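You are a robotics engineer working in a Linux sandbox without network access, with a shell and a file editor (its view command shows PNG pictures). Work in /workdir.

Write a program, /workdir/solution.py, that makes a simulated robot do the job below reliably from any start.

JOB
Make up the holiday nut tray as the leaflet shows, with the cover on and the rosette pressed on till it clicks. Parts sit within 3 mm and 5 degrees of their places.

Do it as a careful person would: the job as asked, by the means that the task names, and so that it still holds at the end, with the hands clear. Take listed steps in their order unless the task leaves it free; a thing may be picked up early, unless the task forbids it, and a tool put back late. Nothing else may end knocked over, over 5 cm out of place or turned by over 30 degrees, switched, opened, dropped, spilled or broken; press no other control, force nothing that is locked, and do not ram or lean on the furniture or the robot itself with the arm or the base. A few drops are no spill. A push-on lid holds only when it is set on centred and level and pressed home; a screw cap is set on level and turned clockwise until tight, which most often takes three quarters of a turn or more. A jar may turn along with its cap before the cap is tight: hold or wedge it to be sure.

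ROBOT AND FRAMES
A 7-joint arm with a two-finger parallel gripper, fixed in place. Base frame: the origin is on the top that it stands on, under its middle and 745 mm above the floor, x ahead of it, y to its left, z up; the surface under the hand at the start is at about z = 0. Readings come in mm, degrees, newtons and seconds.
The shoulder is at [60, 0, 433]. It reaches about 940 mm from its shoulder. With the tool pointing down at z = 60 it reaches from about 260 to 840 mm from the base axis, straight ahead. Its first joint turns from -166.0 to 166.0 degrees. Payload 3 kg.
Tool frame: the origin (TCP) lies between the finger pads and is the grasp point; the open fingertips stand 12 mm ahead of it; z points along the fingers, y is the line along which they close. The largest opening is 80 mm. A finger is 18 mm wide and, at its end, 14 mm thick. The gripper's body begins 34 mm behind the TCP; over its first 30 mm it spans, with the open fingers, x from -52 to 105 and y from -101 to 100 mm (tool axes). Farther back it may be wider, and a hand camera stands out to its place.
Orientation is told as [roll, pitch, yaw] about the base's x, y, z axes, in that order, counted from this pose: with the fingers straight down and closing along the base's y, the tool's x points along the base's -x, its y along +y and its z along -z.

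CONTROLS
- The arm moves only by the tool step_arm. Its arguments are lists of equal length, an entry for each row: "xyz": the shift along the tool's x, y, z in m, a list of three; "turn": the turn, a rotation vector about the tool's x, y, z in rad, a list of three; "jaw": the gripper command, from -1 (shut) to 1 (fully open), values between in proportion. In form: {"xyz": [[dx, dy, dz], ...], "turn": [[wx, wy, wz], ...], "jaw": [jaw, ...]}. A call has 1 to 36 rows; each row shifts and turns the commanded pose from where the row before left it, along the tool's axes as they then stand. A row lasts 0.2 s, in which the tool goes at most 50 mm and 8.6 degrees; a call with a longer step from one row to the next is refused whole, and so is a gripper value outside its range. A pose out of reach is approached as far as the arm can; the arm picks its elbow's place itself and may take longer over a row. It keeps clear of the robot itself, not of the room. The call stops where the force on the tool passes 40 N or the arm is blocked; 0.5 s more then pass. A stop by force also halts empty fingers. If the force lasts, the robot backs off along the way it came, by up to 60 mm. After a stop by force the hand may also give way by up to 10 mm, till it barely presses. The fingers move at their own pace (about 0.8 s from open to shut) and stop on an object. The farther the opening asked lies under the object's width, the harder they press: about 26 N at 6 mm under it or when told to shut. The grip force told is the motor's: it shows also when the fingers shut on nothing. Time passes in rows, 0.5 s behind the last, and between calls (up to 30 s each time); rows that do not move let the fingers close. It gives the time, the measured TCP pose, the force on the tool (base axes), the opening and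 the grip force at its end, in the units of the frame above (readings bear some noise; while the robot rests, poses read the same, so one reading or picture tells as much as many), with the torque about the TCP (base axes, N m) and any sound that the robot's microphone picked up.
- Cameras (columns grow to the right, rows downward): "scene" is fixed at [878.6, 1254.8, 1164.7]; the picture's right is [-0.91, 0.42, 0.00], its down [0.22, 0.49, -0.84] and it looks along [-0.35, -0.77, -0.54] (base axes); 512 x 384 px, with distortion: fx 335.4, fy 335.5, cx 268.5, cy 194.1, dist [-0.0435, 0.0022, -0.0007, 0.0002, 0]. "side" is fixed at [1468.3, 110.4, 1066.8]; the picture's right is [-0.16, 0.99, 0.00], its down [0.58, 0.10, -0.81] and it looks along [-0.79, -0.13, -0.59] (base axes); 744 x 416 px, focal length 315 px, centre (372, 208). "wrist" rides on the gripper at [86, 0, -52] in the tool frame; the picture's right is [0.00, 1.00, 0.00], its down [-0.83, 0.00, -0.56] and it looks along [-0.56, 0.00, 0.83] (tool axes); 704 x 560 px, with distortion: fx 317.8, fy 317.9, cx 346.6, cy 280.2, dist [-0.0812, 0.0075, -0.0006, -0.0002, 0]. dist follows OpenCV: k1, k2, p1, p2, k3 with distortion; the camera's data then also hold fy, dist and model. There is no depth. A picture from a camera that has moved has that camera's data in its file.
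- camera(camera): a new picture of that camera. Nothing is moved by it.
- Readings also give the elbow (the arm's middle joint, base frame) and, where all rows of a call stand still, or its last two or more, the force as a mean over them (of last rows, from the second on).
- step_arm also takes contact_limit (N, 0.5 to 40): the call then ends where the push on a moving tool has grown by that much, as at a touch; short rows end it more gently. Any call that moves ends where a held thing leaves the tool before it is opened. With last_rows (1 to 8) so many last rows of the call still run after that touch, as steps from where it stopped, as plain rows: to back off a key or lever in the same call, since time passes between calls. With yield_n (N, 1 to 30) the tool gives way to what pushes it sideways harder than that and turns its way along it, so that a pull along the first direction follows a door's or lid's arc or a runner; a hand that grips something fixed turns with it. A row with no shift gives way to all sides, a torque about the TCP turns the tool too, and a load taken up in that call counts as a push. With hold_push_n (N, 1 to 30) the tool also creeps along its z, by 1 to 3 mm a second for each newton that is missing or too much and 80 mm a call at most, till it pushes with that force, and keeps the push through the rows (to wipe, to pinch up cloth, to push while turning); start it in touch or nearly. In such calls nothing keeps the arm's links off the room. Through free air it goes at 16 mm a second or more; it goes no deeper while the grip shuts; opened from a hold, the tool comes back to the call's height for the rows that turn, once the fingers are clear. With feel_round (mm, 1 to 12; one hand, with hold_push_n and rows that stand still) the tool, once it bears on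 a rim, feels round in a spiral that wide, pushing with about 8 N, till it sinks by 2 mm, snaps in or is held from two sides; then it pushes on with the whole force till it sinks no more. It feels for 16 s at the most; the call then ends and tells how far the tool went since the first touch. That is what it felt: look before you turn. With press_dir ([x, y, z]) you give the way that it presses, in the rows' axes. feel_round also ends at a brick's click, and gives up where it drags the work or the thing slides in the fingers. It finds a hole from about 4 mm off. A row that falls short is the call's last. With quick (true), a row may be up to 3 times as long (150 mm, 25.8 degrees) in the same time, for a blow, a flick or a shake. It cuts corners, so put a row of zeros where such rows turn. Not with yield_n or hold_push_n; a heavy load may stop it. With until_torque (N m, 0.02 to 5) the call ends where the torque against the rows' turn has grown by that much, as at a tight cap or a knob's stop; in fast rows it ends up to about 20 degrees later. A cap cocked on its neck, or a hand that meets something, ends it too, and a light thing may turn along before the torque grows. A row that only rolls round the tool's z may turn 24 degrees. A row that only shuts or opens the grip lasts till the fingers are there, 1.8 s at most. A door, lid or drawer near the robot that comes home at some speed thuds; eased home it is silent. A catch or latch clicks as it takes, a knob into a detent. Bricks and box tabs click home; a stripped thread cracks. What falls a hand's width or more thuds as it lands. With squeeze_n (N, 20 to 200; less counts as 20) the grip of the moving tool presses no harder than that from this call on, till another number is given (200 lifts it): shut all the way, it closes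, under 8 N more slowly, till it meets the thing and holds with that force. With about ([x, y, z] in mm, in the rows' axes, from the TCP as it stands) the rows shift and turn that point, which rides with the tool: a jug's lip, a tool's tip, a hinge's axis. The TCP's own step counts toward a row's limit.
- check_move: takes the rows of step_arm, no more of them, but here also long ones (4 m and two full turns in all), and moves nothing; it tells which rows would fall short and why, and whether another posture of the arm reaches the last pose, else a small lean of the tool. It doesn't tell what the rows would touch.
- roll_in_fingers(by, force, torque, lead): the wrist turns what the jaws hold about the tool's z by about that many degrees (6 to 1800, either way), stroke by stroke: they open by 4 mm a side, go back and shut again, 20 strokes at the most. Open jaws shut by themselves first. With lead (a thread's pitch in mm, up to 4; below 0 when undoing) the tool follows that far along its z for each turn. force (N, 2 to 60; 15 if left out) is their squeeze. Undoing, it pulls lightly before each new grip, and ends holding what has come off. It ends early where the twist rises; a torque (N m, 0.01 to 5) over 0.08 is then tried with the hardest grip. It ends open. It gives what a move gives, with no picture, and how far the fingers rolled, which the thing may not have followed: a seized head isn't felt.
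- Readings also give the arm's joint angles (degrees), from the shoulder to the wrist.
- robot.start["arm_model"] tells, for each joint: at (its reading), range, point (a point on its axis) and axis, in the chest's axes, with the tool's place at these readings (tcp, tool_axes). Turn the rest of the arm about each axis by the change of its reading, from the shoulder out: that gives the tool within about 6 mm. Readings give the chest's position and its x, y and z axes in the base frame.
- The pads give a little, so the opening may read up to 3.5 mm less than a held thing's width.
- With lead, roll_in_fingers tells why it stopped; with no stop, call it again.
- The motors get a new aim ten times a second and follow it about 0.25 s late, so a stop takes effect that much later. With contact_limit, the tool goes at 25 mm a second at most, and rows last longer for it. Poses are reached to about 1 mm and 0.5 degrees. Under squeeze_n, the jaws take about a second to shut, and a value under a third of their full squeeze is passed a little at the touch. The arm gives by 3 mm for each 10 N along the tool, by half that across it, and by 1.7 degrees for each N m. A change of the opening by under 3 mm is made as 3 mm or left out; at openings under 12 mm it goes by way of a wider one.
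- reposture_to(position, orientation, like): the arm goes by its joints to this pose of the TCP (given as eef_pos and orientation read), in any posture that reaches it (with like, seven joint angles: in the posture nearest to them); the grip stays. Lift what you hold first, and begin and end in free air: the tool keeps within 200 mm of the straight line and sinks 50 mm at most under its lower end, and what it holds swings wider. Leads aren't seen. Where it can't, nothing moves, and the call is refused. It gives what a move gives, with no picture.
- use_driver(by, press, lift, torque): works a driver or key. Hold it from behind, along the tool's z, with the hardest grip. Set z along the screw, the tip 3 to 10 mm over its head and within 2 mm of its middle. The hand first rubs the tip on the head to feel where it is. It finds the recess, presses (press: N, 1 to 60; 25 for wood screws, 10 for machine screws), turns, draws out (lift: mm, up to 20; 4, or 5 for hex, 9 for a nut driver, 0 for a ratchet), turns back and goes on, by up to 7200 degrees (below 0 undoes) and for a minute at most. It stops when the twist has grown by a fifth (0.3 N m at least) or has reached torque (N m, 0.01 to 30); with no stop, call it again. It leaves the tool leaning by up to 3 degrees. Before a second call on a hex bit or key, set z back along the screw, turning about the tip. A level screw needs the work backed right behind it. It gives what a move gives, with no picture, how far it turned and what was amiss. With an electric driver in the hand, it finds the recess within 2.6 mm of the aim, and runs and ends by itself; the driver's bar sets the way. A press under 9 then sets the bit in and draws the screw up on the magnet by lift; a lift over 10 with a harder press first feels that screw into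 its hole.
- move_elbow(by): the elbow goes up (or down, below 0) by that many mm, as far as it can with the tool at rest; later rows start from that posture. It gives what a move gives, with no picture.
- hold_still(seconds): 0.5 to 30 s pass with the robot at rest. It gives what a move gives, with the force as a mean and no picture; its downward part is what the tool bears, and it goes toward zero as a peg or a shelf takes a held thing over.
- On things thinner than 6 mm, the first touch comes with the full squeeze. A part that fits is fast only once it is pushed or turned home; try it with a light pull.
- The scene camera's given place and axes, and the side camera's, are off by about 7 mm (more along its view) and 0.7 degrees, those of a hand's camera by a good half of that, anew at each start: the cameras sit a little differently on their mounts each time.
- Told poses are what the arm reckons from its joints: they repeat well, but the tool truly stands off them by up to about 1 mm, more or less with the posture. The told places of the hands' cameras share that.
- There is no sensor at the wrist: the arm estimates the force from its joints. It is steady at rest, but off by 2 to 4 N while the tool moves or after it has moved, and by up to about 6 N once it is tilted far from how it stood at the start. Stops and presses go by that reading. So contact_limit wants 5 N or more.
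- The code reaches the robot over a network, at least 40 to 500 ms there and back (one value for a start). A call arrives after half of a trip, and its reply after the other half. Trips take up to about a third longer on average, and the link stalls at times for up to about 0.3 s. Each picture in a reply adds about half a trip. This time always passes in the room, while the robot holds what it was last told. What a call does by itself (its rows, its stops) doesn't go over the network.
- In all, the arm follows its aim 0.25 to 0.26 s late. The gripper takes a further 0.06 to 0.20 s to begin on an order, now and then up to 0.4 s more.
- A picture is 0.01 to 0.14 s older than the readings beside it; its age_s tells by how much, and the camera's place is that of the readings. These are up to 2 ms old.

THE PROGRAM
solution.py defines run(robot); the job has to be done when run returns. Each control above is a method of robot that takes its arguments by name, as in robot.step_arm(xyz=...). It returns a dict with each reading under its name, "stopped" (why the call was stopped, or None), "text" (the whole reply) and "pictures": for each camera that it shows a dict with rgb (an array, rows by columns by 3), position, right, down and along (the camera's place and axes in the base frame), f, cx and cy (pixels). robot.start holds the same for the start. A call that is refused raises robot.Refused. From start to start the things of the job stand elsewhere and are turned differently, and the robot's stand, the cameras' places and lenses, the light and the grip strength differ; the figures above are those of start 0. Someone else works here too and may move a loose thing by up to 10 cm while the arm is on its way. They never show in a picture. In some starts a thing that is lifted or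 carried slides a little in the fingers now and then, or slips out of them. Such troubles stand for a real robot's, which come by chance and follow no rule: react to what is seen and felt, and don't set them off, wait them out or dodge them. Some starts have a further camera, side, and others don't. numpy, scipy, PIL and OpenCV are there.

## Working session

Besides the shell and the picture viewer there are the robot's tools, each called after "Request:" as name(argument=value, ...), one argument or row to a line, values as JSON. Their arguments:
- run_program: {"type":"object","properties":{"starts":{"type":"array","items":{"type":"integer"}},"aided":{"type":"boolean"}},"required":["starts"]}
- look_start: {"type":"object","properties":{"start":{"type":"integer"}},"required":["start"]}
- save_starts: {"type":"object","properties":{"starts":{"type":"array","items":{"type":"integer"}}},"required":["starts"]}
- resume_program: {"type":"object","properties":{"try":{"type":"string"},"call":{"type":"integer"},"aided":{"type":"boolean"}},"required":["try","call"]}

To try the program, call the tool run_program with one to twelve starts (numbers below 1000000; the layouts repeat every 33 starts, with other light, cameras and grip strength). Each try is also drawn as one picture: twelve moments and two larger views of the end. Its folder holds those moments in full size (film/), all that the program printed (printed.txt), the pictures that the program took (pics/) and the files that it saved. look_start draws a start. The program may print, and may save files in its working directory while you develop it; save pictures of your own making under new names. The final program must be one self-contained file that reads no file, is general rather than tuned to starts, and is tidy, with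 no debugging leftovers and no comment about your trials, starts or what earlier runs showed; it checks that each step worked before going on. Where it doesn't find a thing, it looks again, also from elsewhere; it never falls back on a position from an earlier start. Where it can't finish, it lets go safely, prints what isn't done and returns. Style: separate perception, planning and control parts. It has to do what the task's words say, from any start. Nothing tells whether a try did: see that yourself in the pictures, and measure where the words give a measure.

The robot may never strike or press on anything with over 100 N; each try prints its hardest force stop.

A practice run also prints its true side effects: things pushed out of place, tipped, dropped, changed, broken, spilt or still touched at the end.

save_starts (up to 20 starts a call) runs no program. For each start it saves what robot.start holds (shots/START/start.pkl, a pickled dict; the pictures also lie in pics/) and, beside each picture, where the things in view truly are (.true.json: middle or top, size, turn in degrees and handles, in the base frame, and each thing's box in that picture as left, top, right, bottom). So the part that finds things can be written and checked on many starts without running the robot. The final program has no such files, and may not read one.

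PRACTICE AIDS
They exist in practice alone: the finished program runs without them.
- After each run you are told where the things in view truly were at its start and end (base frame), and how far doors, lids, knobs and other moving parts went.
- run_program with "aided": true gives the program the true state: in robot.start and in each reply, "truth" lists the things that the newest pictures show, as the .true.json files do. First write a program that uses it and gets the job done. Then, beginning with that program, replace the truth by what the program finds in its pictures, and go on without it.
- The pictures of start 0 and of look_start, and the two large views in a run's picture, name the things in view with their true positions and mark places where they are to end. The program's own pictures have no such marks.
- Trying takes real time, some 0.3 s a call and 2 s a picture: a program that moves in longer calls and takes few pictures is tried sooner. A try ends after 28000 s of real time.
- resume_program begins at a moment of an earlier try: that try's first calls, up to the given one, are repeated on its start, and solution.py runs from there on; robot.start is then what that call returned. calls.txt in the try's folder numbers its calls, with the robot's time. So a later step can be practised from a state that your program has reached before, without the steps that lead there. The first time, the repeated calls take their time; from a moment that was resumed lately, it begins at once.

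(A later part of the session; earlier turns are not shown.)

```bash
cd /workdir && cat src/00_head.py src/10_vision.py
```

```text
"""Makes up the holiday nut tray as its leaflet shows.

The file has five parts: the parts' shapes, perception (wrist camera), planning,
control, and the job's steps. Lengths are in mm and angles in degrees. A pose is
a 4x4 matrix; a part's own frame has its origin in the middle of its foot and z up.
"""
import collections
import contextlib
import functools
import itertools

import cv2
import numpy as np
from scipy import ndimage
from scipy.spatial.transform import Rotation

# =============================================================================
# The parts and the robot
# =============================================================================

# The leaflet's three rows of cups, which run along the long dividers.
CUP_ROWS = (("red", "blue", "green"), ("white", "purple", "white"), ("green", "blue", "red"))

TRAY_SLAB = (111.0, 100.5)          # half sizes of the marble slab
TRAY_OUTSIDE = (104.7, 94.1)        # and of the wooden frame on it
TRAY_INSIDE = (95.8, 85.3)
TRAY_FLOOR, TRAY_TOP = 14.0, 36.0
CELL = (64.0, 57.0)

DIVIDER_LENGTH = {"long": 198.2, "short": 177.5}
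DIVIDER_HEIGHT, DIVIDER_THICKNESS = 22.0, 3.0
NOTCH = {"long": (32.0, 16.5), "short": (28.5, 5.5)}    # a notch's middle: along, and over the foot
BOARD_TOP = 8.0
HOLDER_HALF, HOLDER_HEIGHT = (12.0, 6.1), 8.0
HOLDER_OFFSET = 60.0                # a divider's rack is two holders, this far from its middle

CUP_RADIUS, CUP_HEIGHT, CUP_MOUTH = 23.7, 38.0, 20.3
CUP_PROFILE = ((19.4, 0), (21.8, 11), (23.2, 22), (CUP_RADIUS, CUP_HEIGHT))    # radius, height
COVER_HALF, COVER_HEIGHT = (108.3, 97.8), 44.3
KNOB_RADIUS, KNOB_TOP, PEG_RADIUS, PEG_TOP = 8.7, 60.0, 3.5, 67.0
ROSETTE_RADIUS, ROSETTE_HEIGHT = 21.0, 22.0
ROSETTE_PROFILE = ((20.4, 10), (20.4, 12.2), (13.8, 17), (8, 20.5), (3, ROSETTE_HEIGHT))     # its head
LEAFLET_SIZE, LEAFLET_LEAN = (420.0, 305.0), 30.0

SHOULDER = np.array([60.0, 0.0, 433.0])
BASE_PLATE = ((-215.0, 148.0), (-132.0, 202.0), (69.0, 101.0))
FULL_OPENING = 80.0
FINGERTIP = 12.0                    # how far the fingertips stand ahead of the TCP
UP = np.array([0.0, 0.0, 1.0])
HAND_DOWN = np.diag([-1.0, 1.0, -1.0, 1.0])


def name(thing):
    return f"{thing.variety} {thing.kind}".strip()


class Part:
    """A thing of the job: its kind, its variety (colour or length) and its pose."""

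    def __init__(self, kind, variety, pose):
        self.kind, self.variety, self.pose = kind, variety, pose
        self.placed = False

    def __str__(self):
        return name(self)

    @property
    def height(self):
        return {"tray": TRAY_TOP, "divider": DIVIDER_HEIGHT, "cup": CUP_HEIGHT,
                "cover": PEG_TOP, "rosette": ROSETTE_HEIGHT}[self.kind]

    @property
    def middle(self):
        return moved(self.pose, [0, 0, self.height / 2])

    @property
    def is_round(self):
        return self.kind in ("cup", "rosette")

    @property
    def has_fallen(self):
        return tilt(self.pose) > {"cup": 25, "rosette": 10, "divider": 30}.get(self.kind, 180)

    @property
    def is_racked(self):
        """Whether it is a divider that stands upright on a board."""
        return self.kind == "divider" and tilt(self.pose) < 6 and abs(self.pose[2, 3] - BOARD_TOP) < 3.5


class Scene:
    """What is known of the table: the parts found so far and the leaflet's pose and width."""

    def __init__(self):
        self.parts, self.tray, self.leaflet = [], None, None
        self.free_spots = []            # level places from which a part has been taken
        self.racks = []                 # the poses in which the dividers were found

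    def all(self, kind, variety):
        return [part for part in self.parts if (part.kind, part.variety) == (kind, variety)]

    def missing(self):
        """The sorts of parts that the leaflet calls for and that have not all been found."""
        wanted = collections.Counter((step.kind, step.variety) for step in leaflet_steps())
        return [sort for sort, count in wanted.items() if len(self.all(*sort)) < count]

    def move(self, part, pose):
        """Gives a part a new pose. What has been placed goes along with the tray."""
        if part is self.tray:
            for other in self.parts:
                if other.placed:
                    other.pose = pose @ inverse(part.pose) @ other.pose
        part.pose = pose


def shift(x=0.0, y=0.0, z=0.0):
    pose = np.eye(4)
    pose[:3, 3] = x, y, z
    return pose


def turn(x=0.0, y=0.0, z=0.0):
    """The turn given by a rotation vector in degrees."""
    pose = np.eye(4)
    pose[:3, :3] = cv2.Rodrigues(np.radians([x, y, z]).astype(float))[0]
    return pose


def inverse(pose):
    back = np.eye(4)
    back[:3, :3] = pose[:3, :3].T
    back[:3, 3] = -pose[:3, :3].T @ pose[:3, 3]
    return back


def moved(pose, points):
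    return np.asarray(points, float) @ pose[:3, :3].T + pose[:3, 3]


def turn_vector(pose):
    return Rotation.from_matrix(pose[:3, :3]).as_rotvec(degrees=True)


def heading(vector):
    return np.degrees(np.arctan2(vector[1], vector[0]))


def tilt(pose):
    return np.degrees(np.arccos(np.clip(pose[2, 2], -1, 1)))


def wrapped(angle, low=-180.0):
    return (angle - low) % 360.0 + low


def length(vector):
    return np.linalg.norm(vector, axis=-1)


def unit(vector):
    return vector / np.maximum(length(vector), 1e-9)[..., None]


def levelled(pose, z=0.0):
    return shift(*pose[:2, 3], z) @ turn(z=heading(pose[:3, 0]))


def tool_pose(position, yaw, pitch=0.0, roll=0.0):
    """A positive pitch swings the fingers toward the camera's side and raises the camera."""
    return shift(*position) @ turn(z=yaw) @ turn(y=pitch) @ turn(x=roll) @ HAND_DOWN


def tool_angles(pose):
    """Yaw, pitch and roll of a tool pose."""
    return Rotation.from_matrix((pose @ HAND_DOWN)[:3, :3]).as_euler("ZYX", degrees=True)


def blend(start, goal, share):
    """The pose that lies this share of the straight way from start to goal."""
    pose = start @ turn(*(share * turn_vector(inverse(start) @ goal)))
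    pose[:3, 3] = start[:3, 3] + share * (goal[:3, 3] - start[:3, 3])
    return pose


Step = collections.namedtuple("Step", "kind variety seat")


def leaflet_steps():
    """The parts in the leaflet's order, each with its pose in the tray's frame."""
    steps = [Step("divider", "long", shift(0, side * CELL[1] / 2, TRAY_FLOOR)) for side in (1, -1)]
    steps += [Step("divider", "short", shift(side * CELL[0] / 2, 0, TRAY_FLOOR) @ turn(z=90))
              for side in (-1, 1)]
    steps += [Step("cup", colour, shift((column - 1) * CELL[0], (1 - row) * CELL[1], TRAY_FLOOR))
              for row, colours in enumerate(CUP_ROWS) for column, colour in enumerate(colours)]
    return steps + [Step("cover", "", shift(z=TRAY_FLOOR)),
                    Step("rosette", "", shift(z=TRAY_FLOOR + KNOB_TOP))]


def ring(radius, z, count):
    angle = np.arange(count) * 2 * np.pi / count
    return np.c_[radius * np.cos(angle), radius * np.sin(angle), np.full(count, float(z))]


def segment(start, end, spacing):
    start, end = np.asarray(start, float), np.asarray(end, float)
    return np.linspace(start, end, max(2, int(length(end - start) / spacing) + 1))


def corners(half, z):
    return [(half[0], half[1], z), (-half[0], half[1], z), (-half[0], -half[1], z),
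            (half[0], -half[1], z)]


def rectangle(half, z, spacing):
    loop = corners(half, z)
    return np.vstack([segment(loop[i - 1], loop[i], spacing) for i in range(4)])


def box_corners(boxes):
    return np.array([corner for box in boxes for corner in itertools.product(*box)])


def box_distance(boxes, points):
    """Each point's signed distance from the nearest of the boxes."""
    middles, halves = boxes.mean(axis=2), (boxes[..., 1] - boxes[..., 0]) / 2
    outside = [np.abs(points[:, i] - middles[:, [i]]) - halves[:, [i]] for i in range(3)]
    inside = np.minimum(functools.reduce(np.maximum, outside), 0)
    return (np.sqrt(sum(np.maximum(side, 0) ** 2 for side in outside)) + inside).min(axis=0)


@functools.lru_cache(16)
def hand_boxes(opening):
    """The gripper as boxes (x, y, z ranges in the tool frame), the fingers first."""
    gap = opening / 2
    boxes = []
    for near, far, x, z in ((0, 14, 9, (-8, FINGERTIP)), (3, 21, 10, (-20, -8)),
                            (8, 27, 11, (-34, -20))):
        boxes += [((-x, x), (gap + near, gap + far), z), ((-x, x), (-gap - far, -gap - near), z)]
    boxes += [((-22, 22), (-101, 101), (-50, -34)), ((-32, 32), (-101, 101), (-105, -50)),
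              ((-52, -22), (-18, 18), (-90, -43)), ((68, 117), (-23, 23), (-90, -38)),
              ((30, 90), (-10, 10), (-120, -65)), ((-52, 52), (-52, 52), (-290, -105))]
    return np.array(boxes, float)


def base_blocks():
    """The robot's plate and its column, each as points on its surface."""
    (x0, x1), (y0, y1), (z0, z1) = BASE_PLATE
    half, middle = np.array([x1 - x0, y1 - y0]) / 2, [(x0 + x1) / 2, (y0 + y1) / 2, 0]
    plate = [rectangle(half, z, 8) + middle for z in (z0, (z0 + z1) / 2, z1)]
    plate += [rectangle(half - inset, z1, 12) + middle for inset in range(15, 110, 15)]
    column = [ring(75, z, 36) + [SHOULDER[0], 0, 0] for z in np.arange(z1, SHOULDER[2], 25)]
    return np.vstack(plate), np.vstack(column)


BASE_BLOCKS = base_blocks()


def part_blocks(part):
    """What of a part is not transparent, as convex sets of points in its own frame."""
    if part.kind == "tray":
        loops = np.array([corners(half, z) for half in (TRAY_OUTSIDE, TRAY_INSIDE)
                          for z in (TRAY_FLOOR, TRAY_TOP)])
        return [np.vstack([loops[:, i - 1], loops[:, i]]) for i in range(4)]
    if part.kind == "divider":
        return [box_corners(part_boxes(part))]
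    profile = {"cup": CUP_PROFILE, "rosette": ROSETTE_PROFILE,
               "cover": ((KNOB_RADIUS, COVER_HEIGHT), (KNOB_RADIUS, PEG_TOP))}[part.kind]
    return [np.vstack([ring(radius, z, 20) for radius, z in profile])]


def part_boxes(part):
    """A part that can be carried, as boxes in its own frame."""
    if part.kind == "divider":
        half = DIVIDER_LENGTH[part.variety] / 2
        return np.array([((-half, half), (-1.5, 1.5), (0, DIVIDER_HEIGHT))])
    if part.kind == "cover":
        x, y = COVER_HALF
        return np.array([((-x, x), (-y, y), (0, COVER_HEIGHT))])
    radius = CUP_RADIUS if part.kind == "cup" else ROSETTE_RADIUS
    wide, narrow = 0.92 * radius, 0.5 * radius
    return np.array([((-wide, wide), (-narrow, narrow), (0, part.height)),
                     ((-narrow, narrow), (-wide, wide), (0, part.height))])


def rack_points(rack):
    holder = rectangle(HOLDER_HALF, HOLDER_HEIGHT, 6)
    return np.vstack([moved(rack @ shift(side * HOLDER_OFFSET), holder) for side in (1, -1)])


def part_points(part):
    """Points on the surfaces of a part that the hand could touch, in the base frame."""
    if part.kind == "cup":
        points = [ring(CUP_RADIUS, 38, 24), ring(CUP_RADIUS, 24, 24), ring(21, 11, 20),
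                  ring(19, 0, 20), ring(11, 38, 6), ring(9, 0, 5)]
    elif part.kind == "rosette":
        points = [ring(radius, z, 16) for radius, z in ((8, 0), *ROSETTE_PROFILE)]
    elif part.kind == "divider":
        half = DIVIDER_LENGTH[part.variety] / 2
        points = [segment((-half, 0, z), (half, 0, z), 6) for z in (0, 11, DIVIDER_HEIGHT)]
    elif part.kind == "tray":
        points = [rectangle(TRAY_OUTSIDE, TRAY_TOP, 6), rectangle(TRAY_INSIDE, TRAY_TOP, 6),
                  rectangle(TRAY_OUTSIDE, 24, 8), rectangle(TRAY_SLAB, TRAY_FLOOR, 8)]
        points += [rectangle(np.multiply(TRAY_INSIDE, share), TRAY_FLOOR, 12)
                   for share in np.linspace(0.1, 0.9, 7)]
    else:
        points = [rectangle(COVER_HALF, z, 8) for z in (0, 22, COVER_HEIGHT)]
        points += [rectangle(np.multiply(COVER_HALF, share), COVER_HEIGHT, 11)
                   for share in np.linspace(0.12, 0.89, 8)]
        points += [ring(KNOB_RADIUS, KNOB_TOP, 10), ring(PEG_RADIUS, PEG_TOP, 3)]
    return moved(part.pose, np.vstack(points))
# =============================================================================
# Perception: pictures, colours and fitting a shape's edges to them
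# =============================================================================

MARGIN = 48                         # pixels added round a picture when its lens is straightened


def ramp(values, low, high):
    return np.clip((values - low) / (high - low), 0, 1).astype(np.float32)


def told_pose(picture):
    """The camera's pose as the robot reckons it."""
    axes = np.transpose([picture["right"], picture["down"], picture["along"]])
    pose = shift(*picture["position"])
    pose[:3, :3] = Rotation.from_matrix(axes).as_matrix()
    return pose


def colour_cast(rgb):
    """The camera's tint, from the bright and nearly grey pixels of a picture."""
    pixels = np.log(cv2.resize(rgb, None, fx=0.2, fy=0.2, interpolation=cv2.INTER_AREA) + 6.0)
    pixels = pixels.reshape(-1, 3)
    tint = pixels - pixels[:, [1]]
    usable = (pixels[:, 1] > np.log(70)) & (pixels.max(axis=1) < np.log(245))
    cast = np.array([0.02, 0.0, -0.04])
    for width in (0.14, 0.10, 0.07, 0.05):
        grey = usable & (length(tint - cast) < width)
        if grey.any():
            cast = np.median(tint[grey], axis=0)
    return cast


class Camera:
    """The wrist camera's lens, tint and seat on the hand."""

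    def __init__(self, picture, tool):
        self.seat = inverse(tool) @ told_pose(picture)
        self.correction = np.eye(4)             # its true pose in the frame of its told pose
        self.calibrated = False
        self.cast = colour_cast(picture["rgb"])
        height, width = picture["rgb"].shape[:2]
        self.focal = float(picture["f"])
        self.centre = np.array([picture["cx"], picture["cy"]]) + MARGIN
        lens = np.array([[picture["f"], 0, picture["cx"]],
                         [0, picture.get("fy", picture["f"]), picture["cy"]], [0, 0, 1]])
        straight = np.array([[self.focal, 0, self.centre[0]],
                             [0, self.focal, self.centre[1]], [0, 0, 1]])
        self.size = (width + 2 * MARGIN, height + 2 * MARGIN)
        self.source = cv2.initUndistortRectifyMap(lens, np.array(picture.get("dist", [0.0] * 5)),
                                                  None, straight, self.size, cv2.CV_32FC1)
        x, y = self.source
        self.covered = (x > 1) & (x < width - 2) & (y > 1) & (y < height - 2)

    @property
    def mount(self):
        """Its true pose in the tool frame."""
        return self.seat @ self.correction


class View:
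    """One picture of the wrist camera, freed of the lens's distortion."""

    def __init__(self, camera, picture, opening):
        self.camera, self.told, self.opening = camera, told_pose(picture), opening
        self.rgb = cv2.remap(np.ascontiguousarray(picture["rgb"]), *camera.source,
                             cv2.INTER_CUBIC, borderMode=cv2.BORDER_REPLICATE)
        self.smooth = cv2.GaussianBlur(self.rgb.astype(np.float32), (0, 0), 0.7)
        self.colours = {}               # maps that have been made, in bytes to save memory

    @property
    def pose(self):
        return self.told @ self.camera.correction

    @property
    def tool(self):
        return self.told @ inverse(self.camera.seat)

    def project(self, points):
        """The pixels of points in the base frame, and their depths."""
        local = moved(inverse(self.pose), points)
        depth = local[..., 2]
        pixels = local[..., :2] / np.maximum(depth, 5)[..., None]
        return pixels * self.camera.focal + self.camera.centre, depth

    def paint(self, mask, points, value, grow):
        """Fills the outline of these points, grown by some pixels, in a mask."""
        pixels, depth = self.project(points)
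        if np.any(depth > 5):
            hull = cv2.convexHull(np.round(pixels).astype(np.int32))
            cv2.fillConvexPoly(mask, hull, value)
            cv2.polylines(mask, [hull], True, value, 2 * grow + 1)

    def clear(self, covers=BASE_BLOCKS):
        """The pixels that neither the hand nor these sets of points hide."""
        mask = self.camera.covered.astype(np.uint8)
        boxes = hand_boxes(self.opening)[:8]
        for box in boxes:
            self.paint(mask, moved(self.tool, box_corners([box])), 0,
                       3 if self.camera.calibrated else 26)
        for points in covers:
            self.paint(mask, points[self.project(points)[1] > 5], 0, 2)
        return mask

    def colour(self, name, pixels):
        """How much these pixels look like the named colour, from 0 to 1."""
        if name not in self.colours:
            logs = np.log(self.smooth + 6) - self.camera.cast.astype(np.float32)
            red, green, blue = cv2.split(logs)
            likeness = 255 * COLOURS[name](red - green, blue - green, (red + green + blue) / 3)
            self.colours[name] = likeness if name == "glass" else np.round(likeness).astype(np.uint8)
        return sample(self.colours[name], pixels) / np.float32(255)


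def darker(light, size):
    """By how much each pixel is darker than the light surfaces near it."""
    small = cv2.resize(light, None, fx=0.25, fy=0.25, interpolation=cv2.INTER_AREA)
    window = np.ones((size // 4, size // 4), np.uint8)
    small = cv2.blur(cv2.morphologyEx(small, cv2.MORPH_CLOSE, window), window.shape)
    return cv2.resize(small, light.shape[::-1]) - light


# Each takes log(red / green), log(blue / green) and the log of the brightness.
COLOURS = {
    "red": lambda r, b, light: ramp(r - np.abs(b) * np.where(b < 0, 1.1, 0.8), 0.16, 0.48),
    "blue": lambda r, b, light: ramp(b - r, 0.14, 0.42) * ramp(b, 0.06, 0.2) * ramp(r, 0.14, 0.02),
    "green": lambda r, b, light: ramp(-r, 0.04, 0.24) * ramp(b, 0.1, -0.04) * ramp(b - r, -0.2, 0),
    "purple": lambda r, b, light: ramp(b, 0.1, 0.34) * ramp(r, 0.04, 0.18) * ramp(b - r, -0.25, -0.05),
    "gold": lambda r, b, light: ramp(-b, 0.3, 0.56) * ramp(r + b, 0.0, -0.2),
    "brown": lambda r, b, light: (ramp(r - b, 0.06, 0.26) * ramp(r + 0.8 * b, -0.06, 0.04)
                                  * ramp(r, 0.62, 0.45) * ramp(darker(light, 100), 0.1, 0.45)),
    "white": lambda r, b, light: ramp(darker(light, 120), 0.75, 0.25) * ramp(np.hypot(r, b), 0.24, 0.13),
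    "cream": lambda r, b, light: ramp(r - b, 0.015, 0.05) * ramp(r - b, 0.22, 0.14) * ramp(light, 4, 4.4),
    "glass": lambda r, b, light: cv2.GaussianBlur(6 * (b - r), (0, 0), 1.0),
}


def sample(image, pixels):
    pixels = pixels.astype(np.float32)
    return cv2.remap(image, pixels[..., 0], pixels[..., 1], cv2.INTER_LINEAR)


class Edges:
    """Points along a shape's edges. One shows where just one of its two faces is in sight.

    The roughness tells how far the real outline strays from them.
    """

    def __init__(self, groups, roughness=0.0):
        self.roughness = roughness
        self.point, self.along, self.outward, self.face, self.other_face = (
            np.concatenate(column) for column in zip(*groups))


def edge(start, end, face, other_face, spacing, outward=None):
    count = max(1, round(length(end - start) / spacing))
    points = start + ((np.arange(count) + 0.5) / count)[:, None] * (end - start)
    outward = face + other_face if outward is None else outward
    return (points, *(np.tile(vector, (count, 1))
                      for vector in (unit(end - start), outward, face, other_face)))


def swept(loops, spacing, hollow=False):
    """The edges of a solid given by anticlockwise loops of corners, from its foot up.

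    The loops of a hollow solid go on over its top and down its inside.
    """
    loops = np.array(loops, float)
    above, ahead = np.roll(loops, -1, axis=0), np.roll(loops, -1, axis=1)
    faces = unit(np.cross(ahead - loops, above - loops))
    below = np.roll(faces, 1, axis=0)
    if not hollow:
        faces[-1], below[0] = UP, -UP
    groups = []
    for level, corner in np.ndindex(loops.shape[:2]):
        here = level, corner
        groups.append(edge(loops[here], ahead[here], faces[here], below[here], spacing))
        if not hollow and level < len(loops) - 1:
            groups.append(edge(loops[here], above[here], faces[here],
                               faces[level, corner - 1], spacing))
    return groups


def lathed(profile, spacing, count=40):
    return swept([ring(radius, z, count) for radius, z in profile], spacing)


def mouth(radius, middle, count=40):
    """The edge of a round opening in a top face."""
    loop = ring(radius, 0, count)
    return [edge(loop[i - 1] + middle, loop[i] + middle, UP, 0 * UP, 100, -loop[i]) for i in range(count)]


def line_loop(loop, spacing):
    """A line that shows from all sides."""
    loop = np.array(loop, float)
    groups = []
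    for start, end in zip(np.roll(loop, 1, axis=0), loop):
        outward = np.cross(unit(end - start), UP)
        groups.append(edge(start, end, UP, -UP, spacing, outward + UP / 7))
    return groups


class Matches:
    """Where a picture shows the edges of a posed shape, across each edge in pixels."""

    def __init__(self, view, clear, edges, pose, colour, reach):
        sight = moved(inverse(pose), view.pose[:3, 3]) - edges.point
        shows = ((sight * edges.face).sum(axis=1) > 0) != ((sight * edges.other_face).sum(axis=1) > 0)
        points = moved(pose, edges.point[shows])
        pixels, depth = view.project(points)
        along = view.project(points + edges.along[shows] @ pose[:3, :3].T)[0] - pixels
        outward = view.project(points + unit(edges.outward[shows]) @ pose[:3, :3].T)[0] - pixels
        normal = unit(along[:, ::-1] * [1, -1])
        normal *= np.sign((normal * outward).sum(axis=1))[:, None]
        seen = (depth > 20) & (length(along) * depth > 0.25 * view.camera.focal)
        if seen.any():
            probes = pixels[:, None] + np.array([-3, 3])[:, None] * normal[:, None]
            seen &= sample(clear, probes).min(axis=1) > 0
        self.share = seen.sum() / max(1, shows.sum())
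        self.points, self.pixels, self.normal = points[seen], pixels[seen], normal[seen]
        self.offset = self.strength = np.zeros(seen.sum())
        self.gradient = np.zeros((seen.sum(), 3))
        self.blur = 1.0
        if seen.any():
            self.gradient = np.stack([((view.project(self.points + 0.1 * axis)[0] - self.pixels)
                                       * self.normal).sum(axis=1) / 0.1 for axis in np.eye(3)], 1)
            scale = view.camera.focal / depth[seen].mean()
            self.blur += edges.roughness * scale
            self.search(view, clear, colour, max(1.5 + self.blur, reach * scale), scale)

    def search(self, view, clear, colour, reach, scale):
        """Finds where the colour ends, then the steepest change of the picture next to that.

        With no colour any change counts; "rim" stands for a thin gold line behind glass.
        """
        steps = np.arange(-np.ceil(reach) - 4, np.ceil(reach) + 4.1, 0.5)
        lines = self.pixels[:, None] + steps[:, None] * self.normal[:, None]
        rgb = sample(view.smooth, lines)
        sharp = length(ndimage.gaussian_filter1d(rgb, 1.5, axis=1, order=1))
        if colour is None:
            mark = 18 * sharp / (length(rgb) + 30)
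        elif colour == "rim":
            width = max(2.5, 1.8 * scale)
            tint = view.colour("glass", lines)
            sharp = ndimage.gaussian_filter1d(tint, width, axis=1, order=2, truncate=6) * width ** 2
            mark = 2.5 * (sharp - width * np.abs(ndimage.gaussian_filter1d(tint, width, axis=1, order=1)))
        else:
            mark = -7 * ndimage.gaussian_filter1d(view.colour(colour, lines), 2, axis=1, order=1)
        mark[:, :8] = mark[:, -8:] = 0
        mark *= ndimage.minimum_filter1d(sample(clear, lines), 7, axis=1)
        best = (np.tanh(1.5 * mark) * np.exp(-0.5 * (steps / reach) ** 2)).argmax(axis=1)
        rows = np.arange(len(best))
        self.strength = ramp(mark[rows, best], 0.08, 0.3)
        best = np.clip(best, 4, len(steps) - 5)
        best += sharp[rows[:, None], best[:, None] + np.arange(-3, 4)].argmax(axis=1) - 3
        before, peak, after = (sharp[rows, best + i] for i in (-1, 0, 1))
        bend = np.minimum(before - 2 * peak + after, -1e-6)
        self.offset = steps[best] + 0.5 * np.clip(0.5 * (before - after) / bend, -1, 1)

    def slopes(self, frame):
        """How the edges move in the picture for each mm and degree that they move in a frame."""
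        gradient = self.gradient @ frame[:3, :3]
        return np.hstack([gradient, np.radians(np.cross(moved(inverse(frame), self.points), gradient))])

    def hits(self):
        """For each edge point, how clearly the picture has an edge right there."""
        slack = 0.2 + self.blur + 0.35 * length(self.gradient)
        return self.strength * (np.abs(self.offset) < slack)


def motion(step):
    return shift(*step[:3]) @ turn(*step[3:])


def motion_of(pose):
    return np.r_[pose[:3, 3], turn_vector(pose)]


def robust_step(slopes, offsets, strength, prior, spread):
    """The step that explains most of the offsets, and how closely it is known."""
    step = np.zeros(len(spread))
    scale = max(0.7, np.sqrt(np.average(offsets ** 2, weights=strength + 1e-6)))
    for shrink in (1.5, 1, 0.7, 0.5, 0.35, 0.35):
        misses = (offsets - slopes @ step) / max(0.7, scale * shrink)
        weights = 0.5 * strength / (1 + misses ** 2) ** 2
        normal = slopes.T @ (slopes * weights[:, None]) + np.diag(1 / spread ** 2)
        step = np.linalg.solve(normal, slopes.T @ (weights * offsets) + prior / spread ** 2)
    return step, np.sqrt(np.diag(np.linalg.inv(normal)))


class Fit:
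    """A shape's pose fitted to pictures, with how much of it they show and bear out.

    The shape is a list of (edges, colour inside them). The spread tells by how many mm
    and degrees, along and about its own axes, the pose may be off the given one.
    """

    def __init__(self, shape, pose, sights, spread, reaches=(6, 3, 1.5, 0.5), pivot=0.0):
        anchor = pose @ shift(z=pivot)
        self.pose, self.doubt = pose, np.array(spread, float)
        for reach in reaches:
            frame = self.pose @ shift(z=pivot)
            found = self.match(shape, sights, reach)
            if not any(len(m.points) for m in found):
                break
            step, self.doubt = robust_step(
                np.vstack([m.slopes(frame) / m.blur for m in found]),
                np.concatenate([m.offset / m.blur for m in found]),
                np.concatenate([m.strength for m in found]), motion_of(inverse(frame) @ anchor),
                np.array(spread, float))
            self.pose = frame @ motion(step) @ shift(z=-pivot)
        self.found = self.match(shape, sights, 0.5)
        hits = [np.concatenate([m.hits() for m in self.found[i::len(shape)]] + [[]])
                for i in range(len(shape))]
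        self.scores = [h.sum() / (len(h) + 2) for h in hits]
        self.quality = np.mean([score for score, h in zip(self.scores, hits) if len(h) > 3] or 0)
        self.shown = sum(m.share for m in self.found) / len(shape)

    def match(self, shape, sights, reach):
        return [Matches(view, clear, edges, self.pose, colour, reach)
                for view, clear in sights for edges, colour in shape]
```

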